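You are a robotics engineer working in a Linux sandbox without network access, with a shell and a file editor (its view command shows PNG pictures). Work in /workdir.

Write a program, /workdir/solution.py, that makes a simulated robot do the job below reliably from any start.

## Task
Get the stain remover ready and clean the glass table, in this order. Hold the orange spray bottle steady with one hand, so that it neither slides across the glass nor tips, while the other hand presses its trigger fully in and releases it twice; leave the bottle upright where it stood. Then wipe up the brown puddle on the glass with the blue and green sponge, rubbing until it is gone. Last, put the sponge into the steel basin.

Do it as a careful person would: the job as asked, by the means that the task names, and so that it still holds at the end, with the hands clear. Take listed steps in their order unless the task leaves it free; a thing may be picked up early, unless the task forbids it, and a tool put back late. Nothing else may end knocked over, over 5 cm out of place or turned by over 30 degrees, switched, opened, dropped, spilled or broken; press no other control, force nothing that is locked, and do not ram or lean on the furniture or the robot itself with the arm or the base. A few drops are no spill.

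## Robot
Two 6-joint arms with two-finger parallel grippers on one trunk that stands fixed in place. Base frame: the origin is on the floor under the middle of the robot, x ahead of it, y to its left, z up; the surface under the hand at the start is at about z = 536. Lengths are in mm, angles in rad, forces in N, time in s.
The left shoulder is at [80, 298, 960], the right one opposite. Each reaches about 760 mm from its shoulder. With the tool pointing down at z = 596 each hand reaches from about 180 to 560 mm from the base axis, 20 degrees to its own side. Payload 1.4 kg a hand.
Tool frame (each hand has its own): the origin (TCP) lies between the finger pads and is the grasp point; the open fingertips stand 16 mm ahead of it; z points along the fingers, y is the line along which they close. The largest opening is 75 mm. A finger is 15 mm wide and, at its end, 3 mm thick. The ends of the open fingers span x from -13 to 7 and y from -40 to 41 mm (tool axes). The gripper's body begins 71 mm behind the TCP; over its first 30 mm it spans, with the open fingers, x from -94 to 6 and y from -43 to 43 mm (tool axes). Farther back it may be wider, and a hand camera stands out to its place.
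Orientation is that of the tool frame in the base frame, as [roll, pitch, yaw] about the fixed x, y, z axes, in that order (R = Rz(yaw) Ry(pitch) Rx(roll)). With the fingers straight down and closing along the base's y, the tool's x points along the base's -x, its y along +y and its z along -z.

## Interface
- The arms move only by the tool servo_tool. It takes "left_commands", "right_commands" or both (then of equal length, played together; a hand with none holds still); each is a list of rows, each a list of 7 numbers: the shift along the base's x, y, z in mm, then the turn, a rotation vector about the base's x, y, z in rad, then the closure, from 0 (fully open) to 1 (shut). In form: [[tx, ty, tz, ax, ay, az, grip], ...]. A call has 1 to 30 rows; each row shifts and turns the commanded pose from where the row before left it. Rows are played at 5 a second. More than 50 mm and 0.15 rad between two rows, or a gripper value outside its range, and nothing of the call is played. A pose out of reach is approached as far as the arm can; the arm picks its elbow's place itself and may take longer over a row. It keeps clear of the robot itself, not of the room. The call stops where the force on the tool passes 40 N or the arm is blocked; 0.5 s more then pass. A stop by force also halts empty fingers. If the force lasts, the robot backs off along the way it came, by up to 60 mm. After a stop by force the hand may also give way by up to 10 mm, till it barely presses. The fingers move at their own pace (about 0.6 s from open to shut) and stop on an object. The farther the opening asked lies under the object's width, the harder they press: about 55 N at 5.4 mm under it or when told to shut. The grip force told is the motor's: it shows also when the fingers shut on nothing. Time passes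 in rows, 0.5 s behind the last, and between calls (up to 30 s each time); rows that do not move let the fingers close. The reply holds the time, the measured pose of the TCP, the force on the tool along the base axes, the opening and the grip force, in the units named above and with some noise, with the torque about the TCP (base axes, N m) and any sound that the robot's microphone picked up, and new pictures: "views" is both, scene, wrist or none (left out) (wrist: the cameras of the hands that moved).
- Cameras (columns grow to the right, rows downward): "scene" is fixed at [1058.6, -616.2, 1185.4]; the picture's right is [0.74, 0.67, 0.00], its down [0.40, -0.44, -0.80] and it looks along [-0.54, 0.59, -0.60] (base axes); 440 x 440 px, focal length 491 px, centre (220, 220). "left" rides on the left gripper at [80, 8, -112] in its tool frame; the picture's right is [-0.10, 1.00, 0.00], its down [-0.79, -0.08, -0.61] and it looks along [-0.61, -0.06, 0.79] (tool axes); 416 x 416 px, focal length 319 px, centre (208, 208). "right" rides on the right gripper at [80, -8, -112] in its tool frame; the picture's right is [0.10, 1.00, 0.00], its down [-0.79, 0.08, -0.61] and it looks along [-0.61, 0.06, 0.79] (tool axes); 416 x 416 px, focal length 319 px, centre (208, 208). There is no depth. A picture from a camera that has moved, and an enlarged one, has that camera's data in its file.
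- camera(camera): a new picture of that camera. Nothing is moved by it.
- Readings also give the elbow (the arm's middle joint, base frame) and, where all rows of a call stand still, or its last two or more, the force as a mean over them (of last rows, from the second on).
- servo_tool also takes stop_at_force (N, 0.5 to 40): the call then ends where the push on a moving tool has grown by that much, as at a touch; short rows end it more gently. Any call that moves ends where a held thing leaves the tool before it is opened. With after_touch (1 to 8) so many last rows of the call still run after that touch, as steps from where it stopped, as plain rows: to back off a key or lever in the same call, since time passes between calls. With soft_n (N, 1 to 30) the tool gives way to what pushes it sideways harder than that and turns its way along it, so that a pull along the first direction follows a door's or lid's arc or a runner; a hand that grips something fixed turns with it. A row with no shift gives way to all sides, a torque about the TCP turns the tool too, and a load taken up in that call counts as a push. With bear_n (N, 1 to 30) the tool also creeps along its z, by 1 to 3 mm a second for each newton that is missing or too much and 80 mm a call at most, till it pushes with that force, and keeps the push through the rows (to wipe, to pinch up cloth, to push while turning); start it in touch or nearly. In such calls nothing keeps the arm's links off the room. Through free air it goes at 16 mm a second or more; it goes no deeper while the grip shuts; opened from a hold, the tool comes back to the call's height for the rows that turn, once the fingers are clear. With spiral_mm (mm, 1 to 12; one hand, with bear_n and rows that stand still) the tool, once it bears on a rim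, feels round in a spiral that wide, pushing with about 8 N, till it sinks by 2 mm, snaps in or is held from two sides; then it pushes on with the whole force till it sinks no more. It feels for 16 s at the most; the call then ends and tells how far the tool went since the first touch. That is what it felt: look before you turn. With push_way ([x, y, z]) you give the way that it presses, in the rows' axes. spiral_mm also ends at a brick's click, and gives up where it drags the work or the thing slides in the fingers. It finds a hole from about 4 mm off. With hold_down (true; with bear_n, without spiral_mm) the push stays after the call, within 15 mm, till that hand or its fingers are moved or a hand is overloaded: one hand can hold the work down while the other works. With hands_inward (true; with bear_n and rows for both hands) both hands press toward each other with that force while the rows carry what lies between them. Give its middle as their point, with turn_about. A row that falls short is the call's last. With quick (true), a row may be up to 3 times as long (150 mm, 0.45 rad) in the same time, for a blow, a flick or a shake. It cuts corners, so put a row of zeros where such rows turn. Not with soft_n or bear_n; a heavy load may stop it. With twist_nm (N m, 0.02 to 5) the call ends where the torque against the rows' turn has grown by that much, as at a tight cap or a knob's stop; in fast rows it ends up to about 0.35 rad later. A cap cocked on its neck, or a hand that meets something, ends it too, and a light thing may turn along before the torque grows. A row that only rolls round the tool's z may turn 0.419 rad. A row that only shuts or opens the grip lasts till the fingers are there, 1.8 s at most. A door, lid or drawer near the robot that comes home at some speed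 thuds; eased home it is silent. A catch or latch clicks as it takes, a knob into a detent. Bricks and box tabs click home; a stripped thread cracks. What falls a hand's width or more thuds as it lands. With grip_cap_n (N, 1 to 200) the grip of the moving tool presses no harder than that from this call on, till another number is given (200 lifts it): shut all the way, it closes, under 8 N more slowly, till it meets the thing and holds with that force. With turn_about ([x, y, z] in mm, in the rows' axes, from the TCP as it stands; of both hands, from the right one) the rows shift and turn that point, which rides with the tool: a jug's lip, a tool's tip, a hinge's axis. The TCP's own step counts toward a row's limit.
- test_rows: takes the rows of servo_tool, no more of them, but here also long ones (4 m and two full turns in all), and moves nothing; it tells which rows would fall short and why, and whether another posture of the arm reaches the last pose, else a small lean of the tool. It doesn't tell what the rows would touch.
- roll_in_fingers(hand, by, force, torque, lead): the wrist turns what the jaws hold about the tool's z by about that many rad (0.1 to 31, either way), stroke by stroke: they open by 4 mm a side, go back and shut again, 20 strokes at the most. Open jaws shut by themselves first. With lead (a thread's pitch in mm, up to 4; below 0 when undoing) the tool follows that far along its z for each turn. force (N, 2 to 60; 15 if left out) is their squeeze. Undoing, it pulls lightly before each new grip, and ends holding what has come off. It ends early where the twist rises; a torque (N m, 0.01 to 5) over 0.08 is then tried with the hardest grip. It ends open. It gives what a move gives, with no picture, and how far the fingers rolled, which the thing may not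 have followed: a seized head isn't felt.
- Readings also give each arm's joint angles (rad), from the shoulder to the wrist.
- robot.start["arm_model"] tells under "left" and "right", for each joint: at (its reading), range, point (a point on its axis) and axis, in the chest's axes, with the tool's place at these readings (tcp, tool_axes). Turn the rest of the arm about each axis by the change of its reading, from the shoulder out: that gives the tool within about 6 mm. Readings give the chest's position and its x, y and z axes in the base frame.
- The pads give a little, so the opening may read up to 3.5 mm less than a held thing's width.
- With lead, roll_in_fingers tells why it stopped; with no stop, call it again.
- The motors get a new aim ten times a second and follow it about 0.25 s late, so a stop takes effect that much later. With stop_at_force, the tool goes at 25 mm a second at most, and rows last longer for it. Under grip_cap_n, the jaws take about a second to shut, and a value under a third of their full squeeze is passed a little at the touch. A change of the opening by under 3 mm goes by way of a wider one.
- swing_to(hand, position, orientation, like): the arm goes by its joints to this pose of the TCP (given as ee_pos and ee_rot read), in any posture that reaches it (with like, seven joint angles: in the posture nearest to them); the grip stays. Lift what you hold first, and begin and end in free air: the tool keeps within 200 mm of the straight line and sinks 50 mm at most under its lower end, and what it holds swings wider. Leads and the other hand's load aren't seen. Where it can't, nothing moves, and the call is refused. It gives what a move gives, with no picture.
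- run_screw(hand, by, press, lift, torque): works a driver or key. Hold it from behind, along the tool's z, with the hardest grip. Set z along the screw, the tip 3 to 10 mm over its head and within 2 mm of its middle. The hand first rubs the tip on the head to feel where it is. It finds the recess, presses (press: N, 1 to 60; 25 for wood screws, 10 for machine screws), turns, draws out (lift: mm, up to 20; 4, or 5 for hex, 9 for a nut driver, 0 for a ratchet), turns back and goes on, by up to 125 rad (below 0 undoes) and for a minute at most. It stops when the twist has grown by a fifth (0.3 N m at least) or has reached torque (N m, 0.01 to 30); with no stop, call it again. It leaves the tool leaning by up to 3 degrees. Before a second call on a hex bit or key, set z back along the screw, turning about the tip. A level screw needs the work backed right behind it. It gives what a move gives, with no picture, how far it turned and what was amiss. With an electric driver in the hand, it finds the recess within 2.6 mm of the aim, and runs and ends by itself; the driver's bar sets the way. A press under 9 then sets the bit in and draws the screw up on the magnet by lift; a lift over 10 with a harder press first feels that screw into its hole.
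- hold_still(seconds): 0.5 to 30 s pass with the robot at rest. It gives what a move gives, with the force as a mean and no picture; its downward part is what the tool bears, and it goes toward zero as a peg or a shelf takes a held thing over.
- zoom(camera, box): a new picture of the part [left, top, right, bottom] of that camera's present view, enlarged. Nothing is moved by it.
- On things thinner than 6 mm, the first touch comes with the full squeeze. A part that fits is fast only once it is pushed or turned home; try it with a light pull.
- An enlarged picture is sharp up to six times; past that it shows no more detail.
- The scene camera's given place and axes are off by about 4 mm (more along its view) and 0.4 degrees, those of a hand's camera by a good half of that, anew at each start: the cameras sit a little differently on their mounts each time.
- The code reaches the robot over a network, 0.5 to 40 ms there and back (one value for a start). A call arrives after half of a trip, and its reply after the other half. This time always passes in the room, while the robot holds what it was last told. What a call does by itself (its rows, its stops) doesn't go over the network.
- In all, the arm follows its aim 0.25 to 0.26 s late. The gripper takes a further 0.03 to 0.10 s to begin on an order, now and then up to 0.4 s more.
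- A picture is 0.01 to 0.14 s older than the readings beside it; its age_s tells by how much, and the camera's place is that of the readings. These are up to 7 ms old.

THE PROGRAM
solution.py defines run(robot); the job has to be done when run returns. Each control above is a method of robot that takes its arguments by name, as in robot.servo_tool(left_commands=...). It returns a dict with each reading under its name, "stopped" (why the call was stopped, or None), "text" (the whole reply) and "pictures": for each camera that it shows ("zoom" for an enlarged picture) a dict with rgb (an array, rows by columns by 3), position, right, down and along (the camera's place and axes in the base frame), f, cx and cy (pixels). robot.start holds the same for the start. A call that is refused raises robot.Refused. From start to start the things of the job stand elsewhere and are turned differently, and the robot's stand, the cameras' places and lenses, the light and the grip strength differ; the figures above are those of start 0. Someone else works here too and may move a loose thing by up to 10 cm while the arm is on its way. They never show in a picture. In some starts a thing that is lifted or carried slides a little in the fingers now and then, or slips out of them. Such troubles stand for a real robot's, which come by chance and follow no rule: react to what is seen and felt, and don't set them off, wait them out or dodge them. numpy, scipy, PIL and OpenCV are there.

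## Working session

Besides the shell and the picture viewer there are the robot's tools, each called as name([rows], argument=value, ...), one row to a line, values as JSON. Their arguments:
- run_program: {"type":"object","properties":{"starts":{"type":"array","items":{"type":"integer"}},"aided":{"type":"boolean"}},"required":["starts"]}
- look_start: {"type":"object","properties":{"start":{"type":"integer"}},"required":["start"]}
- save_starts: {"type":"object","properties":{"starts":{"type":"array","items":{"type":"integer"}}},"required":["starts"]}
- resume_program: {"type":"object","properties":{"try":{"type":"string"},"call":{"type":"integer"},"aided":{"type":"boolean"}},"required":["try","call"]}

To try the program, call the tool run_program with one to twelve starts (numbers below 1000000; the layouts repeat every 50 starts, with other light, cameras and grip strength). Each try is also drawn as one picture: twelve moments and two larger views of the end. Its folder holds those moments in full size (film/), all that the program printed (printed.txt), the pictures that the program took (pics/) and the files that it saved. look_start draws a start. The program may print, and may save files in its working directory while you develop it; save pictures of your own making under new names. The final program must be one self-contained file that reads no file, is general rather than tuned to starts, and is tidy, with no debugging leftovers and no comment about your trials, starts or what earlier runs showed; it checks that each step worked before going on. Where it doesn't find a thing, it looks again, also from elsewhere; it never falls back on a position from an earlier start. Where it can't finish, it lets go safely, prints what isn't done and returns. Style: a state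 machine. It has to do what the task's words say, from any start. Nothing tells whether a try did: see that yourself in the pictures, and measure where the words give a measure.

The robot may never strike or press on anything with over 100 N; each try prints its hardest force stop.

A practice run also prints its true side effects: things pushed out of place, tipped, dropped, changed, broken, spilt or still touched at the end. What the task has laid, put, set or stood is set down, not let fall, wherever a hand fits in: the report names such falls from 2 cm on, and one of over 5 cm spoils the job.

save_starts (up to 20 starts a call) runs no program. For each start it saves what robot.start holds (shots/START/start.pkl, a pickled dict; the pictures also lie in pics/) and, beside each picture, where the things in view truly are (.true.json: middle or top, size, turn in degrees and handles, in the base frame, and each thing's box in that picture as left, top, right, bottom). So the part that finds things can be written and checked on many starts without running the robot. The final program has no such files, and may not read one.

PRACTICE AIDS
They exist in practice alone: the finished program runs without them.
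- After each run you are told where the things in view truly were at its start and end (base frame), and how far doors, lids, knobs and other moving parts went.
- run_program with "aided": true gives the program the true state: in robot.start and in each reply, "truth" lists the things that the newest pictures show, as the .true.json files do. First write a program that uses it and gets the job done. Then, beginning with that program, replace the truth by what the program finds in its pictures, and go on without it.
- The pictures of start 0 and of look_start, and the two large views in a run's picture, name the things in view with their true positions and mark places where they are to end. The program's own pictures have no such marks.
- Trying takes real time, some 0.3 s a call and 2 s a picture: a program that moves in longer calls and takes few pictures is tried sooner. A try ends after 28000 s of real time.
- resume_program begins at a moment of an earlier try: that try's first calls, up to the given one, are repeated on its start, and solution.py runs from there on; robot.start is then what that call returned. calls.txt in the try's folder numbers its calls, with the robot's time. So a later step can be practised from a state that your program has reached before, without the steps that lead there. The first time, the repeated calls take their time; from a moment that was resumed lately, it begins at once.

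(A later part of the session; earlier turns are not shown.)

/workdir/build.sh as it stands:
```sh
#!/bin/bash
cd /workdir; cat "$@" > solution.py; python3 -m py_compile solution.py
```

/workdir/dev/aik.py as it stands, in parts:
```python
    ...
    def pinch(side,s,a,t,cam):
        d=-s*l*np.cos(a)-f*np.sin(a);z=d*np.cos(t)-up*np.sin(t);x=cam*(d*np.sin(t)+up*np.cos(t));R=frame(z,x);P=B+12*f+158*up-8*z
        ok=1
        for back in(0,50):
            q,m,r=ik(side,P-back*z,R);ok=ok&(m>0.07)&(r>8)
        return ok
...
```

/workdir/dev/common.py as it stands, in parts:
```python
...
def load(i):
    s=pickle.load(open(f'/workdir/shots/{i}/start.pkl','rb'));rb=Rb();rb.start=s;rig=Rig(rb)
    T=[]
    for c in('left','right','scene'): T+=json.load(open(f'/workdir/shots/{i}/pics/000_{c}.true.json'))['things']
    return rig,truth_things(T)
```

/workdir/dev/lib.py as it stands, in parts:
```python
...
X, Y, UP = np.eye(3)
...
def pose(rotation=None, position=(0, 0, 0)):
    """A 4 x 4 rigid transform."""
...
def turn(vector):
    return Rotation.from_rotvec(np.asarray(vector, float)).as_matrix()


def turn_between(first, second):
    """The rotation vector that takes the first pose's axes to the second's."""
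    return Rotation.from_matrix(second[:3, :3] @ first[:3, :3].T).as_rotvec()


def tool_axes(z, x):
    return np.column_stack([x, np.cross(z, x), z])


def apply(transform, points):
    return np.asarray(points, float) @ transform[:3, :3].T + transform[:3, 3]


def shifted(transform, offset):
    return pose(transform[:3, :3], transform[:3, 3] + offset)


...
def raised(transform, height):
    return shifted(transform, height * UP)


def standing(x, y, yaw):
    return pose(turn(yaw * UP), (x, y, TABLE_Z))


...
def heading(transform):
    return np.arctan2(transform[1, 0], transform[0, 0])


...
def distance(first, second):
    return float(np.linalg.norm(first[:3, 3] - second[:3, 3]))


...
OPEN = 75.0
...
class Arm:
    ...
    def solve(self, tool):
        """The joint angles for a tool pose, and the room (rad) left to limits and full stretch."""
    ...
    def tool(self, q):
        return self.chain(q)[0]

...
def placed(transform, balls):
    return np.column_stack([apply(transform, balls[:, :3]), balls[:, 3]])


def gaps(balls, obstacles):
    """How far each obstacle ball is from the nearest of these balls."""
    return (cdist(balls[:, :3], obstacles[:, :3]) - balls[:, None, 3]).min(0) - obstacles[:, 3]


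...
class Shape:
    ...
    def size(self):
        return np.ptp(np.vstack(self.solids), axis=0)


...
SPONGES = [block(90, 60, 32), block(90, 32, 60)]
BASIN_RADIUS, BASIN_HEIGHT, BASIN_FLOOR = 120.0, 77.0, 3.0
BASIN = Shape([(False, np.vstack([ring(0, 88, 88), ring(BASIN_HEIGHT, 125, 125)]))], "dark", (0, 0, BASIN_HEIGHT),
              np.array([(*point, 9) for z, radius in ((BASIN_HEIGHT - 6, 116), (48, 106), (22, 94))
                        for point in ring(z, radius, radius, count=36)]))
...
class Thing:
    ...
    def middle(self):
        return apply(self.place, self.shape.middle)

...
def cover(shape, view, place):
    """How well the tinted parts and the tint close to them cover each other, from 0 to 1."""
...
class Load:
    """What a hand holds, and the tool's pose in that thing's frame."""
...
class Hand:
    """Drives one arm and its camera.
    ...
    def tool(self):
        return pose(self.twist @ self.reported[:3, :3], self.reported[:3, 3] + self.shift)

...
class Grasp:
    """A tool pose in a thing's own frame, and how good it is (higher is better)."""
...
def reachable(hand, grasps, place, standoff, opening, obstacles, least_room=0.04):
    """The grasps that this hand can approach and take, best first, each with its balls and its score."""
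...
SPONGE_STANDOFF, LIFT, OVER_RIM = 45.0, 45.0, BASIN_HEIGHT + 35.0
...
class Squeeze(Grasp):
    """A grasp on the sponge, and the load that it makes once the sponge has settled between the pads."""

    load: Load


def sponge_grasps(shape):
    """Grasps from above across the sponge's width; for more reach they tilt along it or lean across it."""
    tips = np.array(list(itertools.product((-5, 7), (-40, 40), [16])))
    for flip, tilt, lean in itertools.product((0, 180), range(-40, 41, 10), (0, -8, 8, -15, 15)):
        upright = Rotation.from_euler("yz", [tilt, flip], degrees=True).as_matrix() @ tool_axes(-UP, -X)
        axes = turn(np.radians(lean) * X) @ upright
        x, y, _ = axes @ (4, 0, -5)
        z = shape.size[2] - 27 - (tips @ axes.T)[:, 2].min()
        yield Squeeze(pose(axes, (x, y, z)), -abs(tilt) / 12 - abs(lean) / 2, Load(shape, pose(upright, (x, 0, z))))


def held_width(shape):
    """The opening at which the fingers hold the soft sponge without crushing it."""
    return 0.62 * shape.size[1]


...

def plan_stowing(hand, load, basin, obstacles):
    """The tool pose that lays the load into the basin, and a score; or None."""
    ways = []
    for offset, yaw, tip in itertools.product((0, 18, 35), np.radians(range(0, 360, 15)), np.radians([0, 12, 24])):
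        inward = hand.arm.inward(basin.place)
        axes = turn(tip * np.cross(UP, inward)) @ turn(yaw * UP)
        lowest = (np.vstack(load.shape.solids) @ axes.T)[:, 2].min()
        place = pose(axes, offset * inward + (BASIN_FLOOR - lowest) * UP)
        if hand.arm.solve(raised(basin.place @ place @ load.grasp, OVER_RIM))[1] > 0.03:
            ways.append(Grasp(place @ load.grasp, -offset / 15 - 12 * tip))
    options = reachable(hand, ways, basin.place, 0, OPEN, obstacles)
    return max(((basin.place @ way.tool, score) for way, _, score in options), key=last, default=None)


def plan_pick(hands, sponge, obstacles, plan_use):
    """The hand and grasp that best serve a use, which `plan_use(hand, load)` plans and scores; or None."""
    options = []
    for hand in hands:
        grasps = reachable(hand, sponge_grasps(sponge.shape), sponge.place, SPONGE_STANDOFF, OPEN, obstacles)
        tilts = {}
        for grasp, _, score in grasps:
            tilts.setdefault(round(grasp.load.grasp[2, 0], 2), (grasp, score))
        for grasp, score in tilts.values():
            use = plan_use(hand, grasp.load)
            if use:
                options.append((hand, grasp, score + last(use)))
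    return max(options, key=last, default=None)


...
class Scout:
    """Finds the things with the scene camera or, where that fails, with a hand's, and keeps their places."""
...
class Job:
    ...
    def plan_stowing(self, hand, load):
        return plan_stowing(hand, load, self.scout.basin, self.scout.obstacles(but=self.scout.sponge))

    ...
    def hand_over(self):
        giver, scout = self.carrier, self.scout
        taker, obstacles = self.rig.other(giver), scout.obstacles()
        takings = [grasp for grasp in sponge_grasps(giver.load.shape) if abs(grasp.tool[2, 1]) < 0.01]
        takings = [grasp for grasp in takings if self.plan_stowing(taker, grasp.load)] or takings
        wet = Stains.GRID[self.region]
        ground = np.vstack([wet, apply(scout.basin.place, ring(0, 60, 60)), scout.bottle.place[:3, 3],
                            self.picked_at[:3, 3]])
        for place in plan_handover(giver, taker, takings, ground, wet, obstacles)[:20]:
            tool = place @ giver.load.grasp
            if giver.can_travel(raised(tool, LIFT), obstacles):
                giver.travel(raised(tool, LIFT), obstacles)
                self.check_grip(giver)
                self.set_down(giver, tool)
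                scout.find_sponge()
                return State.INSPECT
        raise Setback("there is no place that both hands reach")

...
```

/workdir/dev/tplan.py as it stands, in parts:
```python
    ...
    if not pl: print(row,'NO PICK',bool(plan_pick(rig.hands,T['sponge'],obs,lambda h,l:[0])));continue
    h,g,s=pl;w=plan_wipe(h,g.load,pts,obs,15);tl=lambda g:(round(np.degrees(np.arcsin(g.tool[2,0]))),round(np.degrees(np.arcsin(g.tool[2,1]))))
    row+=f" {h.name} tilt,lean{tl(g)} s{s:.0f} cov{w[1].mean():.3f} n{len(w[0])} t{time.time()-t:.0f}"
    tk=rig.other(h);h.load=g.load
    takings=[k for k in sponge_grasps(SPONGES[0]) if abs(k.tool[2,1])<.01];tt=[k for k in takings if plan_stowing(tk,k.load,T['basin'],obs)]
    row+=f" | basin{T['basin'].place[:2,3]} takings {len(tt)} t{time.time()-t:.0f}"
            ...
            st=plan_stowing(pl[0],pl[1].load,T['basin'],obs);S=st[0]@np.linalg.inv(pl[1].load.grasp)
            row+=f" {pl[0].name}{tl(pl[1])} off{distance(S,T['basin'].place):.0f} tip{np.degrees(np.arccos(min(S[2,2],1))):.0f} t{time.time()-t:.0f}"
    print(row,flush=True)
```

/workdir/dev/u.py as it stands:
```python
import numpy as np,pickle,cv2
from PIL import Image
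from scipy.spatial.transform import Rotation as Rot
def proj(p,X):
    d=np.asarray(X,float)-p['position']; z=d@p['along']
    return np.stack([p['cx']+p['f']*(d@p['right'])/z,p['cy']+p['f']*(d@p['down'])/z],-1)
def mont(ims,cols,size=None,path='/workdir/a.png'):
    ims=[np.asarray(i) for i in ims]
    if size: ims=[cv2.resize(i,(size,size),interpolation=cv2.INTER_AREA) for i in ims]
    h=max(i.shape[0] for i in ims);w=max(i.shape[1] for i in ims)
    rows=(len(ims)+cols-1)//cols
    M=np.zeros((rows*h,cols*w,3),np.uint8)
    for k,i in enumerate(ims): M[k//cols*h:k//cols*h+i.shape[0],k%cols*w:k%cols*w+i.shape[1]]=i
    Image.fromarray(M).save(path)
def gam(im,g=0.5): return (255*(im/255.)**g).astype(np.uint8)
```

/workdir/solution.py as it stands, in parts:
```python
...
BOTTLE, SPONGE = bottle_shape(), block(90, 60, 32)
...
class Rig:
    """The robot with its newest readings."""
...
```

View /workdir/a.png

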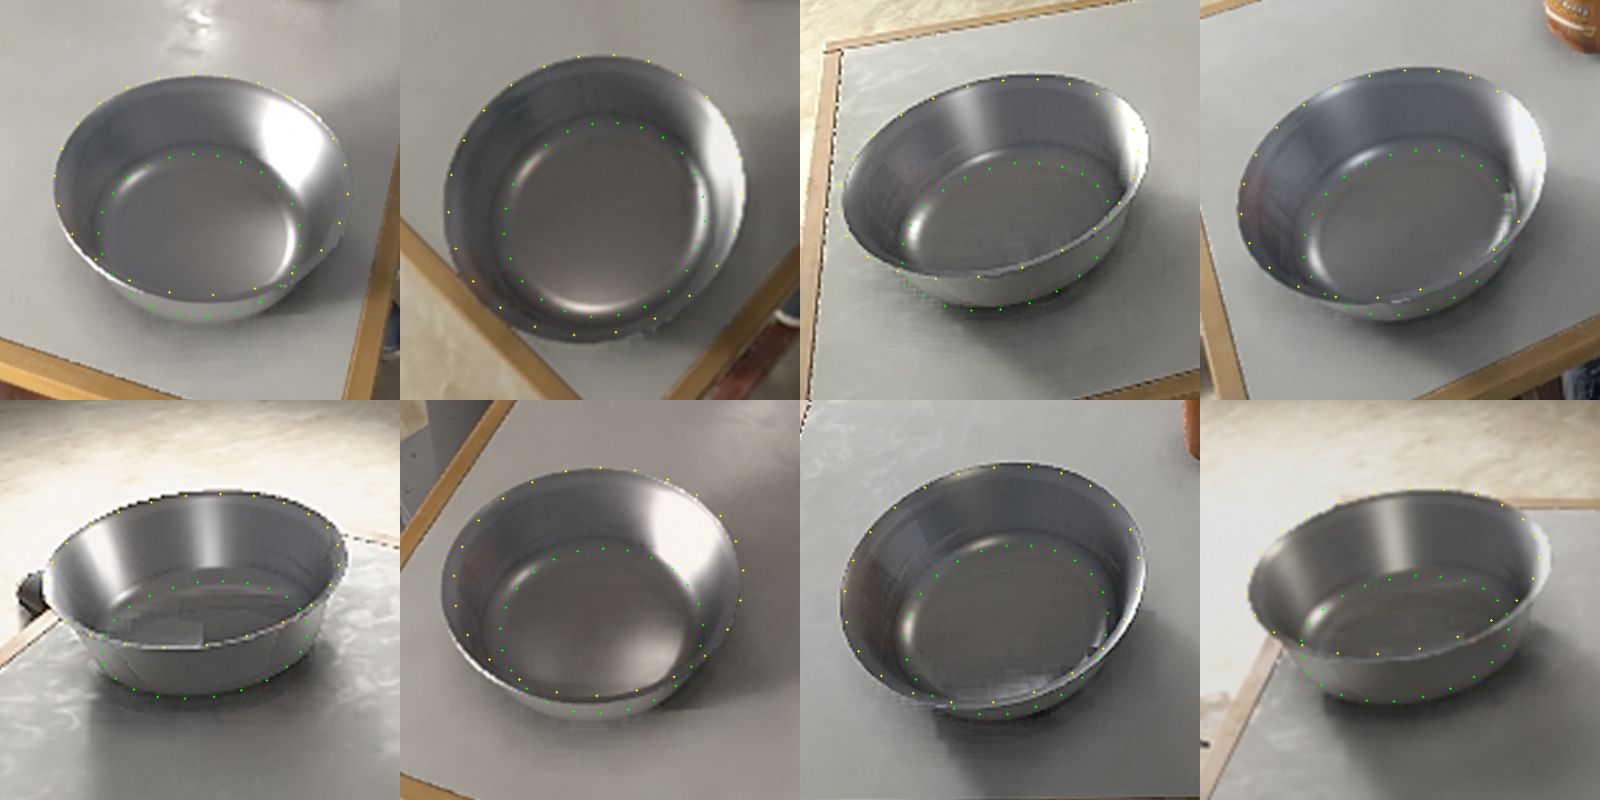

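```bash
cd /workdir; python3 - <<'EOF'
def sub(f,a,b,n=1):
    s=open(f).read(); assert s.count(a)>=1,(f,a); open(f,'w').write(s.replace(a,b,n))
f='src/62_sponge.py'
s=open(f).read()
a=s.index('def sponge_grasps');b=s.index('def held_width')
s=s[:a]+'''def sponge_grasps(shape, leans=(0, -8, 8, -15, 15)):
    """Grasps from above across the sponge's width. For more reach they tilt, lean or lie toward its near end."""
    tips = np.array(list(itertools.product((-5, 7), (-40, 40), [16])))
    for flip, tilt, back, lean in itertools.product((1, -1), range(-40, 21, 10), (0, 20), leans):
        upright = turn(np.radians(flip * tilt) * Y) @ tool_axes(-UP, -flip * X)
        axes = turn(np.radians(lean) * X) @ upright
        x, y, _ = axes @ (4, 0, -5) - flip * back * X
        z = shape.size[2] - 27 - (tips @ axes.T)[:, 2].min()
        yield Squeeze(pose(axes, (x, y, z)), -abs(tilt) / 12 - abs(lean) / 2 - back / 12,
                      Load(shape, pose(upright, (x, 0, z))))


'''+s[b:]
a=s.index('def plan_stowing');b=s.index('def plan_pick')
s=s[:a]+'''def plan_stowing(hand, load, basin, obstacles):
    """The tool pose that lays the load into the basin, level or far end first, and a score; or None."""
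    inward = hand.arm.inward(basin.place)
    facing = np.arctan2(inward[1], inward[0]) - heading(load.grasp)
    ways = []
    for offset, yaw, tip in itertools.product(range(-12, 49, 12), (0, -0.25, 0.25), np.radians([0, 10, 20, 30])):
        axes = turn(tip * np.cross(inward, UP)) @ turn((facing + yaw) * UP)
        lowest = (np.vstack(load.shape.solids) @ axes.T)[:, 2].min()
        place = pose(axes, offset * inward + (BASIN_FLOOR - lowest) * UP)
        if gaps(placed(place, load.shape.balls), BASIN.balls).min() > 0:
            ways.append(Grasp(place @ load.grasp, -abs(offset) / 25 - 5 * tip))
    for way, balls, score in sorted(((way, balls, score + 0.2 * min(gaps(balls, basin.balls).min(), 30))
                                     for way, balls, score in reachable(hand, ways, basin.place, 0, OPEN, obstacles)),
                                    key=last, reverse=True):
        if hand.arm.solve(raised(basin.place @ way.tool, OVER_RIM))[1] > 0.03:
            return basin.place @ way.tool, score
    return None


'''+s[b:]
s=s.replace('''        tilts = {}
        for grasp, _, score in grasps:
            tilts.setdefault(round(grasp.load.grasp[2, 0], 2), (grasp, score))
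        for grasp, score in tilts.values():
''','''        kinds = {}
        for grasp, _, score in grasps:
            kinds.setdefault(tuple(np.linalg.inv(grasp.load.grasp)[:3, 3].round() // 6), (grasp, score))
        for grasp, score in kinds.values():
''')
s=s.replace('''        kinds = {}
        for grasp, _, score in grasps:
            kinds.setdefault(tuple(np.linalg.inv(grasp.load.grasp)[:3, 3].round() // 6), (grasp, score))
        for grasp, score in kinds.values():
''','''        kinds = {}
        for grasp, _, score in grasps:
            kinds.setdefault(grasp.kind, (grasp, score))
        for grasp, score in kinds.values():
''')
s=s.replace('''    """A grasp on the sponge, and the load that it makes once the sponge has settled between the pads."""

    load: Load
''','''    """A grasp on the sponge, and its load once that has settled between the pads; one kind gives one load."""

    load: Load
    kind: tuple
''').replace("Load(shape, pose(upright, (x, 0, z))))","Load(shape, pose(upright, (x, 0, z))), (tilt, back))")
open(f,'w').write(s)
sub('src/70_job.py',"[grasp for grasp in sponge_grasps(giver.load.shape) if abs(grasp.tool[2, 1]) < 0.01]","list(sponge_grasps(giver.load.shape, leans=[0]))")
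sub('dev/tplan.py',"[k for k in sponge_grasps(SPONGES[0]) if abs(k.tool[2,1])<.01]","list(sponge_grasps(SPONGES[0],[0]))")
sub('dev/tplan.py',"tl=lambda g:(round(np.degrees(np.arcsin(g.tool[2,0]))),","tl=lambda g:(*g.kind,")
sub('dev/tplan.py',"tip{np","gap{gaps(pl[0].arm.balls(pl[0].arm.solve(st[0])[0]),T['basin'].balls).min():.0f} tip{np")
sub('dev/tplan.py',"off{distance(S,T['basin'].place):.0f}","off{np.linalg.norm((S-T['basin'].place)[:2,3]):.0f}")
EOF
cat src/[0-9]* > dev/lib.py; cd dev; export OMP_NUM_THREADS=1 OPENBLAS_NUM_THREADS=1; (python3 tplan.py "range(0,15)" > /tmp/a.txt 2>&1 & python3 tplan.py "range(15,30)" > /tmp/b.txt 2>&1; wait); cat /tmp/a.txt /tmp/b.txt
```

```text
 0 d 151 sp[509. 298.] left tilt,lean(0, 0, 0) s105 cov0.999 n88 t3 | basin[ 723. -215.] takings 0 t4 ho 102 [450.  40.] 40 off66 t4
 1 d 147 sp[524. 149.] left tilt,lean(-10, 0, 0) s105 cov0.999 n96 t4 | basin[ 487. -317.] takings 22 t5 ho 94 [450. 115.] 40 off34 t6 right(-30, 0, 0) off12 gap29 tip10 t7
 2 d 228 sp[578. 272.] left tilt,lean(-20, 0, 0) s104 cov1.000 n88 t2 | basin[ 570. -215.] takings 16 t3 ho 373 [425. -35.] 100 off116 t5 right(-10, 0, 0) off24 gap27 tip0 t5
 3 d 182 sp[553. 191.] left tilt,lean(-20, 0, 0) s104 cov1.000 n88 t3 | basin[ 530. -336.] takings 20 t3 ho 189 [350.  40.] -100 off42 t5 right(-10, 0, 0) off12 gap27 tip0 t6
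 4 d 233 sp[492. 289.] left tilt,lean(0, 0, 0) s106 cov1.000 n88 t2 | basin[ 508. -353.] takings 22 t3 ho 361 [375. -10.] -120 off74 t6 right(-10, 0, 0) off12 gap27 tip0 t7
 5 d 226 sp[537. 186.] left tilt,lean(-10, 0, 0) s105 cov1.000 n96 t2 | basin[ 678. -243.] takings 6 t3 ho 100 [500.  90.] 20 off64 t3 right(-40, 0, 0) off36 gap15 tip10 t4
 6 d 227 sp[568. 272.] left tilt,lean(-20, 0, 0) s104 cov1.000 n88 t2 | basin[ 740. -244.] takings 0 t2 ho 273 [425.  15.] 140 off73 t5
 7 d 223 sp[531. 223.] left tilt,lean(-10, 0, 0) s105 cov1.000 n88 t2 | basin[ 658. -276.] takings 8 t2 ho 260 [400.  15.] 60 off59 t3 right(-30, 0, 0) off24 gap18 tip0 t4
 8 d 230 sp[344. 296.] left tilt,lean(0, 0, 0) s106 cov1.000 n88 t3 | basin[ 503. -291.] takings 22 t4 ho 445 [375. -60.] -120 off122 t7 right(-10, 0, 0) off12 gap27 tip0 t8
 9 d 239 sp[482. 255.] left tilt,lean(0, 0, 0) s106 cov1.000 n88 t3 | basin[ 467. -302.] takings 22 t3 ho 472 [375. -35.] -160 off105 t7 right(-10, 0, 0) off12 gap27 tip0 t8
10 d 125 sp[560. 197.] left tilt,lean(-20, 0, 0) s104 cov1.000 n88 t2 | basin[ 619. -243.] takings 12 t3 ho 71 [425. 165.] -140 off24 t4 right(-30, 20, 0) off0 gap33 tip10 t4
11 d 162 sp[404. 296.] left tilt,lean(0, 0, 0) s105 cov1.000 n78 t4 | basin[ 525. -327.] takings 22 t5 ho 148 [375. -10.] -60 off88 t6 right(-10, 0, 0) off12 gap27 tip0 t7
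12 d 185 sp[544. 285.] left tilt,lean(0, 0, 0) s106 cov1.000 n88 t4 | basin[ 622. -297.] takings 12 t4 ho 229 [400. -10.] 80 off85 t6 right(-20, 0, 0) off24 gap25 tip0 t6
13 d 220 sp[530. 329.] left tilt,lean(0, 0, 0) s106 cov1.000 n88 t3 | basin[ 675. -295.] takings 8 t3 ho 249 [500.  65.] -140 off54 t4 right(-30, 0, 0) off24 gap19 tip0 t5
14 d 235 sp[619. 267.] left tilt,lean(-30, 0, 0) s103 cov1.000 n88 t1 | basin[ 535. -338.] takings 20 t2 ho 286 [450. -85.] 120 off153 t4 right(-10, 0, 0) off12 gap27 tip0 t5
15 d 147 sp[369. 293.] left tilt,lean(0, 0, 0) s106 cov1.000 n88 t4 | basin[ 517. -347.] takings 22 t5 ho 92 [350. 215.] 80 off51 t6 right(-40, 0, 0) off0 gap32 tip20 t6
16 d 237 sp[348. 298.] left tilt,lean(0, 0, 0) s106 cov1.000 n88 t3 | basin[ 628. -245.] takings 12 t3 ho 377 [425. -10.] 40 off96 t5 right(-20, 0, 0) off24 gap25 tip0 t6
17 d 160 sp[508. 403.] left tilt,lean(-10, 0, 0) s105 cov1.000 n88 t3 | basin[ 632. -209.] takings 10 t3 ho 191 [400. 190.] 60 off56 t4 right(-40, 20, 0) off0 gap26 tip10 t5
18 d 168 sp[508. 146.] left tilt,lean(0, 0, 0) s106 cov1.000 n88 t3 | basin[ 494. -320.] takings 22 t4 ho 110 [475. 115.] 20 off59 t5 right(-40, 0, 0) off0 gap32 tip20 t5
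19 d 223 sp[423. 320.] left tilt,lean(0, 0, 0) s106 cov1.000 n88 t2 | basin[ 713. -282.] takings 0 t3 ho 283 [425. -10.] 60 off51 t5
20 d 181 sp[546. 410.] left tilt,lean(-10, 0, 0) s104 cov1.000 n96 t2 | basin[ 518. -265.] takings 22 t3 ho 309 [425. -10.] 120 off124 t5 right(-10, 0, 0) off12 gap27 tip0 t5
21 d 205 sp[626. 228.] left tilt,lean(-40, 0, -8) s97 cov1.000 n88 t3 | basin[ 676. -208.] takings 6 t3 ho 203 [525.  15.] 180 off90 t4 right(-40, 20, 0) off0 gap13 tip0 t4
22 d 197 sp[455. 252.] left tilt,lean(0, 0, 0) s106 cov1.000 n88 t3 | basin[ 535. -279.] takings 20 t4 ho 358 [400. -35.] -120 off103 t7 right(-10, 0, 0) off12 gap27 tip0 t7
23 d 169 sp[414. 334.] left tilt,lean(0, 0, 0) s106 cov1.000 n88 t4 | basin[ 578. -229.] takings 16 t4 ho 215 [400. -10.] 100 off87 t6 right(-10, 0, 0) off24 gap27 tip0 t7
24 d 224 sp[540. 151.] left tilt,lean(-20, 0, 0) s104 cov1.000 n88 t2 | basin[ 659. -270.] takings 8 t3 ho 216 [500.  15.] 180 off70 t4 right(-30, 0, 0) off24 gap18 tip0 t4
25 d 255 sp[572. 240.] left tilt,lean(-20, 0, 0) s104 cov1.000 n96 t2 | basin[ 526. -212.] takings 20 t3 ho 301 [425. -35.] 120 off149 t5 right(-10, 0, 0) off12 gap27 tip0 t6
26 d 107 sp[443. 357.] left tilt,lean(0, 0, 0) s105 cov1.000 n96 t4 | basin[ 629. -226.] takings 12 t5 ho 131 [425. -10.] 40 off95 t6 right(-20, 0, 0) off24 gap25 tip0 t6
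27 d 193 sp[481. 198.] left tilt,lean(0, 0, 0) s106 cov1.000 n88 t3 | basin[ 587. -387.] takings 16 t3 ho 179 [375.  40.] -140 off26 t5 right(-20, 0, 0) off24 gap25 tip0 t5
28 d 174 sp[573. 323.] left tilt,lean(-10, 0, -8) s100 cov1.000 n88 t2 | basin[ 551. -225.] takings 18 t3 ho 322 [425. -10.] 40 off163 t5 right(-10, 0, 0) off12 gap27 tip0 t6
29 d 258 sp[506. 186.] left tilt,lean(-10, 0, 0) s105 cov1.000 n88 t2 | basin[ 465. -240.] takings 22 t3 ho 416 [375. -35.] -120 off108 t6 right(-10, 0, 0) off12 gap27 tip0 t7
```

```bash
cd /workdir/dev; cat > t.py <<'EOF'
from common import *
rig,T=load(6);h=rig.right
for H in (24,32,40,48,56,64,72):
    row=f'h {H}: '
    for need in (8,12):
      best=(0,)
      for roll in (-20,-10,0,10,20):
        for tilt in range(30,71,5):
            R=turn(-np.radians(tilt)*Y)@turn(np.radians(roll)*UP)@tool_axes(-UP,-X)
            r=max(r for r in range(400,800,2) if h.arm.solve(pose(R,(80+r,-298,536+H)))[1]>0.03)
            b=h.arm.balls(h.arm.solve(pose(R,(80+r,-298,536+H)))[0],70)
            for o in range(0,100,4):
                if gaps(b,placed(standing(80+r+o,-298,0),BASIN.balls)).min()>need: best=max(best,(r+o,o,tilt,roll))
      row+=f' gap{need} {best}'
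    print(row)
EOF
python3 t.py
```

```text
h 24:  gap8 (638, 28, 45, 0) gap12 (626, 28, 40, 0)
h 32:  gap8 (654, 28, 50, 0) gap12 (642, 28, 45, 0)
h 40:  gap8 (662, 32, 50, 0) gap12 (658, 20, 55, 0)
h 48:  gap8 (674, 24, 60, 0) gap12 (666, 24, 55, 0)
h 56:  gap8 (682, 36, 55, 0) gap12 (678, 24, 60, 0)
h 64:  gap8 (698, 60, 50, 0) gap12 (688, 40, 55, 0)
h 72:  gap8 (724, 64, 60, 0) gap12 (712, 60, 55, 0)
```

```bash
cd /workdir; python3 - <<'EOF'
f='src/62_sponge.py'
s=open(f).read()
a=s.index('def plan_stowing');b=s.index('def plan_pick')
s=s[:a]+'''def plan_stowing(hand, load, basin, obstacles):
    """The tool pose that lays the load into the basin, and a score; or None.

    For more reach the load may touch down on one end, or else be let go just over the floor.
    """
    inward = hand.arm.inward(basin.place)
    facing = np.arctan2(inward[1], inward[0]) - heading(load.grasp)
    ways = []
    for yaw, tip in itertools.product((0, -0.2, 0.2), np.radians(range(-35, 21, 5))):
        axes = turn(tip * np.cross(inward, UP)) @ turn((facing + yaw) * UP)
        lowest = (np.vstack(load.shape.solids) @ axes.T)[:, 2].min()
        for offset, height in itertools.product(range(-12, 61, 12), (0, 10, 20)):
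            place = pose(axes, offset * inward + (BASIN_FLOOR - lowest + height) * UP)
            if gaps(placed(place, load.shape.balls), BASIN.balls).min() > 0:
                ways.append(Grasp(place @ load.grasp, -abs(offset) / 25 - 5 * abs(tip) - height / 2))
    options = [(basin.place @ way.tool, score + 0.2 * min(gaps(balls, basin.balls).min(), 30))
               for way, balls, score in reachable(hand, ways, basin.place, 0, OPEN, obstacles)]
    return max((option for option in options if hand.arm.solve(raised(option[0], OVER_RIM))[1] > 0.03),
               key=last, default=None)


'''+s[b:]
s=s.replace("range(-40, 21, 10), (0, 20), leans","range(-40, 21, 10), (-15, 0, 20), leans").replace("- back / 12","- abs(back) / 12").replace("For more reach they tilt, lean or lie toward its near end.","For more reach they tilt, lean or lie off its middle.")
open(f,'w').write(s)
EOF
sed -i "s/tip{np/h{st[0][2,3]-536:.0f} c{apply(S,(0,0,16))[2]-555:.0f} tip{np/" dev/tplan.py
cat src/[0-9]* > dev/lib.py; cd dev; export OMP_NUM_THREADS=1 OPENBLAS_NUM_THREADS=1; (python3 tplan.py "[0,1,5,6,7]" > /tmp/a.txt 2>&1 & python3 tplan.py "[13,15,19,21,24]" > /tmp/b.txt 2>&1; wait); cat /tmp/a.txt /tmp/b.txt
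```

```text
 0 d 151 sp[509. 298.] left tilt,lean(0, 0, 0) s105 cov0.999 n88 t5 | basin[ 723. -215.] takings 24 t9 ho 102 [450.  40.] 40 off66 t10 right(-20, 0, 0) off0 gap13 h43 c22 tip35 t14
 1 d 147 sp[524. 149.] left tilt,lean(-10, 0, 0) s105 cov0.999 n96 t6 | basin[ 487. -317.] takings 42 t18 ho 96 [450. 115.] 40 off34 t20 right(-30, 0, 0) off0 gap34 h38 c11 tip15 t24
 5 d 226 sp[537. 186.] left tilt,lean(-10, 0, 0) s105 cov1.000 n96 t3 | basin[ 678. -243.] takings 36 t10 ho 104 [500.  90.] 20 off64 t11 right(-40, 0, 0) off24 gap17 h29 c4 tip5 t13
 6 d 227 sp[568. 272.] left tilt,lean(-20, 0, 0) s104 cov1.000 n88 t3 | basin[ 740. -244.] takings 20 t7 ho 269 [425.  15.] 80 off73 t9 right(-30, 0, 0) off0 gap14 h51 c30 tip30 t13
 7 d 223 sp[531. 223.] left tilt,lean(-10, 0, 0) s105 cov1.000 n88 t3 | basin[ 658. -276.] takings 38 t10 ho 278 [400.  15.] 60 off59 t13 right(-10, 0, 0) off12 gap25 h37 c14 tip20 t18
13 d 220 sp[530. 329.] left tilt,lean(0, 0, 0) s106 cov1.000 n88 t4 | basin[ 675. -295.] takings 36 t11 ho 257 [425. -10.] -140 off52 t13 right(-10, 0, 0) off12 gap22 h39 c17 tip25 t18
15 d 147 sp[369. 293.] left tilt,lean(0, 0, 0) s106 cov1.000 n88 t6 | basin[ 517. -347.] takings 42 t18 ho 98 [350. 215.] 80 off51 t19 right(-40, 0, 0) off0 gap33 h42 c15 tip20 t23
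19 d 223 sp[423. 320.] left tilt,lean(0, 0, 0) s106 cov1.000 n88 t4 | basin[ 713. -282.] takings 30 t9 ho 282 [425. -10.] 60 off51 t12 right(-10, -15, 0) off12 gap24 h52 c22 tip35 t16
21 d 205 sp[626. 228.] left tilt,lean(-40, 0, -8) s97 cov1.000 n88 t4 | basin[ 676. -208.] takings 34 t10 ho 254 [475. -10.] 100 off71 t13 right(-20, 0, 0) off12 gap18 h37 c14 tip20 t16
24 d 224 sp[540. 151.] left tilt,lean(-20, 0, 0) s104 cov1.000 n88 t3 | basin[ 659. -270.] takings 38 t10 ho 232 [500.  15.] 180 off70 t12 right(-30, 0, 0) off12 gap19 h29 c4 tip5 t16
```

```bash
cd /workdir; cat > dev/log.py <<'EOF'


# ---- DEV LOGGING
import time as _t
np.set_printoptions(suppress=True,precision=1,linewidth=220)
_T={};_N=[0]
def _truth():
    T=_T;o={}
    if 'small spray bottle' in T:
        b=T['small spray bottle'];B=standing(*b['centre'][:2],np.radians(b['yaw']+180));o['bottle']=shifted(B,-8.3*B[:3,0])
    if 'sponge' in T:
        k=np.array(T['sponge']['corners']);e=max((k[1]-k[0],k[2]-k[1]),key=lambda e:np.linalg.norm(e[:2]));o['sponge']=raised(standing(*T['sponge']['centre'][:2],np.arctan2(e[1],e[0])),T['sponge']['centre'][2]-552)
    if 'steel basin' in T: o['basin']=standing(*T['steel basin']['centre'][:2],0)
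    return o
_call=Rig.call
def call(self,control,**a):
    _N[0]+=1
    r=_call(self,control,**a)
    for t in r.get('truth') or []: _T[t['name']]=t
    if r.get('stopped'): print('   ! call',_N[0],r['stopped'][:150])
    if r.get('sound'): print('   ! sound',_N[0],r['sound'])
    return r
Rig.call=call
def _wrap(name):
    f=getattr(Job,name)
    def g(self,*a,**k):
        print(f"[{_N[0]}] t={self.rig.reading['time']:.0f} {name}",flush=True)
        try: return f(self,*a,**k)
        finally:
            T=_truth();row=''
            for n in('bottle','basin','sponge'):
                th=getattr(self.scout,n)
                if th and n in T and name in('survey','release','hand_over','stow','verify','hold'): row+=f" {n} {th.place[:2,3]} err{(th.place-T[n])[:2,3]} {np.degrees((heading(th.place)-heading(T[n])+th.shape.period/2)%th.shape.period-th.shape.period/2):.0f}d"
            b=_T.get('small spray bottle')
            if b and name in('survey','hold','reach_trigger','pump','release','wipe','verify'): row+=f" B{b['centre']} {b['yaw']} {b['tilt']}"
            if name=='hold' and self.holder: row+=f" holder {self.holder.name} {self.holder.opening} {self.holder.squeeze}"
            if name in('find_puddle','inspect') and self.stains is not None: row+=f" stains {len(self.stains)*4} {self.stains.mean(0) if len(self.stains) else ''}"
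            if name in('pick','wipe') and self.carrier: row+=f" {self.carrier.name} {self.carrier.opening} {self.carrier.squeeze} shift{self.carrier.shift} twist{np.degrees(Rotation.from_matrix(self.carrier.twist).as_rotvec())}"
            if row: print('  ',row)
    setattr(Job,name,g)
for n in 'survey hold reach_trigger pump release find_puddle pick wipe hand_over inspect stow verify'.split(): _wrap(n)
_fit=fit_shape;_F=[0]
def fit_shape(*a,**k):
    r=_fit(*a,**k);_F[0]=(r,a[0],a[1]);return r
_rec=Hand.recognise
def recognise(self,shape,guess,view=None,roughly=True):
    try: return _rec(self,shape,guess,view,roughly)
    finally:
        (p,f),sh,v=_F[0];T=_truth().get('bottle' if shape is BOTTLE else 'sponge')
        print(f"     [{_N[0]}] see {self.name} {shape.tint} f{f:.2f} c{cover(sh,v,p):.2f} d{apply(p,sh.middle)-apply(guess,sh.middle)} r{np.degrees(turn_between(guess,p))} rel{(np.linalg.inv(p)@self.tool)[:3,3]}")
Hand.recognise=recognise
_fot=fit_on_table
def fit_on_table(shape,view,spot):
    r=_fot(shape,view,spot);print(f"     [{_N[0]}] fit {shape.tint} {shape.size[2]:.0f} {'scene' if view.fixed else 'hand'} {r[0].place[:2,3]} {r[1]:.2f}");return r
_fr=find_rim
def find_rim(view):
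    r=_fr(view);print(f"     [{_N[0]}] rim {r[0].place[:2,3]} {r[1]:.2f}");return r
_wt=Job.work_trigger
def work_trigger(self,w):
    _wt(self,w)
    if self.rig.robot.start.get('truth'): self.rig.call('camera',camera='scene')
    print('     trigger',self.presser.opening,self.presser.squeeze,round(self.pinch.released,1),round(self.pinch.pressed,1),_T.get('small spray bottle trigger',{}).get('now'),_T.get('small spray bottle',{}).get('centre'))
Job.work_trigger=work_trigger
_lo=Scout.look_over
def look_over(self,p):
    print('     lookout for',len(p),'points');return _lo(self,p)
Scout.look_over=look_over
_sj=Hand.set_jaws
def set_jaws(self,o,force=None):
    tr=getattr(self,'_rel',None)
    _sj(self,o,force)
Hand.set_jaws=set_jaws
_sd=Job.set_down
def set_down(self,hand,tool):
    g=hand.load.grasp;P=tool@np.linalg.inv(g)
    if self.rig.robot.start.get('truth'):
        self.rig.call('camera',camera=hand.name);print('     held sponge: believed',apply(hand.tool@np.linalg.inv(g),(0,0,16)),'true',_T['sponge']['centre'])
    print('     set down at',apply(P,(0,0,16)),'tip',round(np.degrees(np.arccos(min(1,P[2,2])))),'gap',round(gaps(hand.arm.balls(hand.arm.solve(tool)[0]),self.scout.basin.balls).min()))
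    _sd(self,hand,tool)
Job.set_down=set_down
_pw=Job.plan_wipe
def _plan_wipe(self,hand,load,points):
    r=_pw(self,hand,load,points)
    if hand.load and r: print('     wipe plan',len(points),'covered',round(r[1].mean(),3),'rows',len(r[0]))
    return r
Job.plan_wipe=_plan_wipe
EOF
./build.sh src/[0-9]* dev/log.py
```

```text
(no output)
```

run_program(starts=[3,0], aided=true)

```text
start 3: the program ran to its end; ended at 213 s after 149 calls; force stops 0; side effects: sponge was laid on the spill, not wiped over it; picture: runs/017_start3/film.png
truly, at the start (base frame, mm): small spray bottle middle [479.0, -30.0, 648.0], turned 169.0 degrees; small spray bottle trigger middle [509.0, -36.0, 716.0], turned to -0.0 degrees (shut 0.0, open 20.0); sponge middle [553.0, 191.0, 552.0]; steel basin middle [530.0, -336.0, 575.0], turned -67.0 degrees
truly, at the end (base frame, mm): small spray bottle middle [479.0, -30.0, 648.0], turned 169.0 degrees; small spray bottle trigger middle [509.0, -36.0, 716.0], turned to -0.0 degrees (shut 0.0, open 20.0); sponge middle [553.0, 191.0, 552.0]; steel basin middle [530.0, -336.0, 575.0], turned -67.0 degrees
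truly, parts that move: small spray bottle trigger turns from 0 (shut) to 20 (open) degrees: -0 at the start, -0 to -0 on the way, -0 at the end
. -2.] 0d sponge [542.  192.6] err[-11.    1.6] -5d B[479.0, -30.0, 648.0] 169.0 0
Setback while taking hold of the bottle: the right hand does not see the orange thing where it was
[123] t=176 survey
     [125] fit orange 224 scene [469.4 -25.5] 0.88
     [126] rim [ 526. -340.] 0.84
     [127] rim [ 524. -338.] 0.76
     [129] fit blue-green 32 scene [556.  195.1] 0.62
     [129] fit blue-green 60 scene [565.4 203.7] 0.64
     [130] fit blue-green 32 scene [752.  256.2] 0.51
     [130] fit blue-green 60 scene [744.5 264.4] 0.51
     [131] fit blue-green 32 scene [805.6 145.7] 0.30
     [131] fit blue-green 60 scene [818.5 126.4] 0.28
     lookout for 37 points
     [133] see right orange f1.00 c0.67 d[11.9  8.7 10.6] r[ 1.7 -2.7 -1.9] rel[ -39.9 -152.9  294.8]
     lookout for 27 points
     [136] see right orange f0.88 c0.56 d[ 1.2 16.9  9.2] r[ 4.  -0.9 -1.4] rel[-152.2  -14.9  289.4]
     [137] fit blue-green 32 hand [845.2 128.3] 0.36
     [137] fit blue-green 60 hand [832.7 120.2] 0.37
     [137] fit blue-green 32 hand [544.6 186.8] 0.92
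     [137] fit blue-green 60 hand [539.1 181.5] 0.84
    bottle [469.4 -25.5] err[-1.4  2.9] -1d basin [ 524. -338.] err[-6. -2.] 0d sponge [544.6 186.8] err[-8.4 -4.2] -2d B[479.0, -30.0, 648.0] 169.0 0
[137] t=195 hold
     [139] see right orange f0.32 c0.54 d[ -5.   27.7 -30.4] r[ 1.  -0.5 -0. ] rel[-78.2 -16.9 345.3]
    bottle [469.4 -25.5] err[-1.4  2.9] -1d basin [ 524. -338.] err[-6. -2.] 0d sponge [544.6 186.8] err[-8.4 -4.2] -2d B[479.0, -30.0, 648.0] 169.0 0
Setback while taking hold of the bottle: the right hand does not see the orange thing where it was
[140] t=204 survey
     [142] fit orange 224 scene [469.4 -25.5] 0.88
     [143] rim [ 526. -340.] 0.84
     [144] rim [ 524. -338.] 0.76
     [146] fit blue-green 32 scene [555.9 195. ] 0.62
     [146] fit blue-green 60 scene [570.  206.5] 0.72
    bottle [469.4 -25.5] err[-1.5  2.9] -1d basin [ 524. -338.] err[-6. -2.] 0d sponge [570.  206.5] err[17.  15.5] -0d B[479.0, -30.0, 648.0] 169.0 0
[146] t=204 hold
     [148] see right orange f0.38 c0.57 d[ -6.3  26.8 -29.1] r[ 0.6 -0.3  1. ] rel[-81.8 -21.2 339.1]
    bottle [469.4 -25.5] err[-1.5  2.9] -1d basin [ 524. -338.] err[-6. -2.] 0d sponge [570.  206.5] err[17.  15.5] -0d B[479.0, -30.0, 648.0] 169.0 0
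Setback while taking hold of the bottle: the right hand does not see the orange thing where it was
Not done: the trigger is not pressed twice; the puddle is not gone; the sponge is not in the basin.

start 0: the program ran to its end; ended at 273 s after 211 calls; force stops 0; side effects: none; picture: runs/017_start0/film.png
truly, at the start (base frame, mm): small spray bottle middle [575.0, 165.0, 648.0], turned -177.0 degrees; small spray bottle trigger middle [605.0, 167.0, 716.0], turned to -0.0 degrees (shut 0.0, open 20.0); sponge middle [509.0, 298.0, 552.0]; steel basin middle [723.0, -215.0, 575.0], turned 119.0 degrees
truly, at the end (base frame, mm): small spray bottle middle [576.0, 172.0, 648.0], turned -177.0 degrees; small spray bottle trigger middle [607.0, 174.0, 716.0], turned to -0.0 degrees (shut 0.0, open 20.0); sponge middle [743.0, -213.0, 556.0]; steel basin middle [723.0, -215.0, 575.0], turned 119.0 degrees
truly, parts that move: small spray bottle trigger turns from 0 (shut) to 20 (open) degrees: -0 at the start, -0 to 20 on the way, -0 at the end
1  0.4  0.1] rel[-6.   0.9 23.6]
     [150] see right blue-green f1.00 c0.90 d[ 1.7 -1.   1.1] r[-0.2 -0.  -0.2] rel[-6.7  1.4 21.4]
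     [156] see right blue-green f0.99 c0.90 d[-0.5  0.5 -0.4] r[-0.1  0.  -0.1] rel[-5.6  0.5 22.8]
   ! call 158 stopped in row 6 (right hand): the held thing left the tool; the commanded pose is now the measured one
    right 40.9 4.9 shift[-0.  -0.  -9.9] twist[ 0.6 -5.4  0. ]
Setback while picking up the sponge: the right arm stopped in row 6 (right hand): the held thing left the tool; the commanded pose is now the measured one
[161] t=223 survey
     [163] fit orange 224 scene [415.2 558.7] 0.46
     [164] fit orange 224 scene [568.5 174. ] 0.80
     [165] rim [ 728. -218.] 0.73
     [166] rim [ 728. -218.] 0.75
     [168] fit blue-green 32 scene [463.6   5. ] 0.83
     [168] fit blue-green 60 scene [475.5  -6.2] 0.63
    bottle [568.5 174. ] err[0.7 2.4] -1d basin [ 728. -218.] err[ 5. -3.] 0d sponge [463.6   5. ] err[ 13.6 -12. ] -0d B[576.0, 172.0, 648.0] -177.0 0
[168] t=223 pick
     [170] see right blue-green f1.00 c0.91 d[-24.3   8.6  13.8] r[-2.1  3.8 -1.6] rel[-45.2 -21.8 126.6]
     [172] see right blue-green f0.98 c0.91 d[-20.9   8.3   9.6] r[-2.1  3.5 -2.2] rel[-14.6 -20.   59.8]
     [178] see right blue-green f1.00 c0.92 d[ 0.7 -0.2  0.2] r[0.8 0.6 0.3] rel[-17.8   0.   54.1]
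     [184] see right blue-green f0.98 c0.92 d[-0.9  0.8 -1.2] r[0.2 0.8 0.5] rel[-5.2 -0.1 23.8]
     [186] see right blue-green f0.98 c0.91 d[ 1.7 -2.   0.4] r[ 0.3  0.3 -0. ] rel[-5.5  2.3 22.3]
     [192] see right blue-green f0.96 c0.91 d[ 0.4 -0.1 -0.2] r[ 0.1  0.  -0.1] rel[-4.2 -1.2 23.3]
    right 37.8 5.9 shift[-0.  -0.  -9.1] twist[ 0.6 -5.3  0. ]
[195] t=252 stow
     [198] fit orange 224 scene [411.6 573.8] 0.46
     [199] fit orange 224 scene [568.4 174. ] 0.79
     [199] rim [ 728. -220.] 0.69
     [200] rim [ 728. -220.] 0.72
     held sponge: believed [ 717.3 -224.2  688.9] true [728.0, -220.0, 690.0]
     set down at [ 718.9 -219.1  577.3] tip 35 gap 13
    bottle [568.4 174. ] err[0.7 2.5] -1d basin [ 728. -220.] err[ 5. -5.] 0d sponge [ 728. -218.] err[-15.  -5.] -3d
[206] t=271 verify
     [208] fit orange 224 scene [414.2 560.2] 0.50
     [209] fit orange 224 scene [568.4 174. ] 0.80
     [209] rim [ 726. -218.] 0.76
     [210] rim [ 726. -218.] 0.77
    bottle [568.4 174. ] err[0.7 2.4] -1d basin [ 726. -218.] err[ 3. -3.] 0d sponge [ 728. -218.] err[-15.  -5.] -3d B[576.0, 172.0, 648.0] -177.0 0
The job is done.
```

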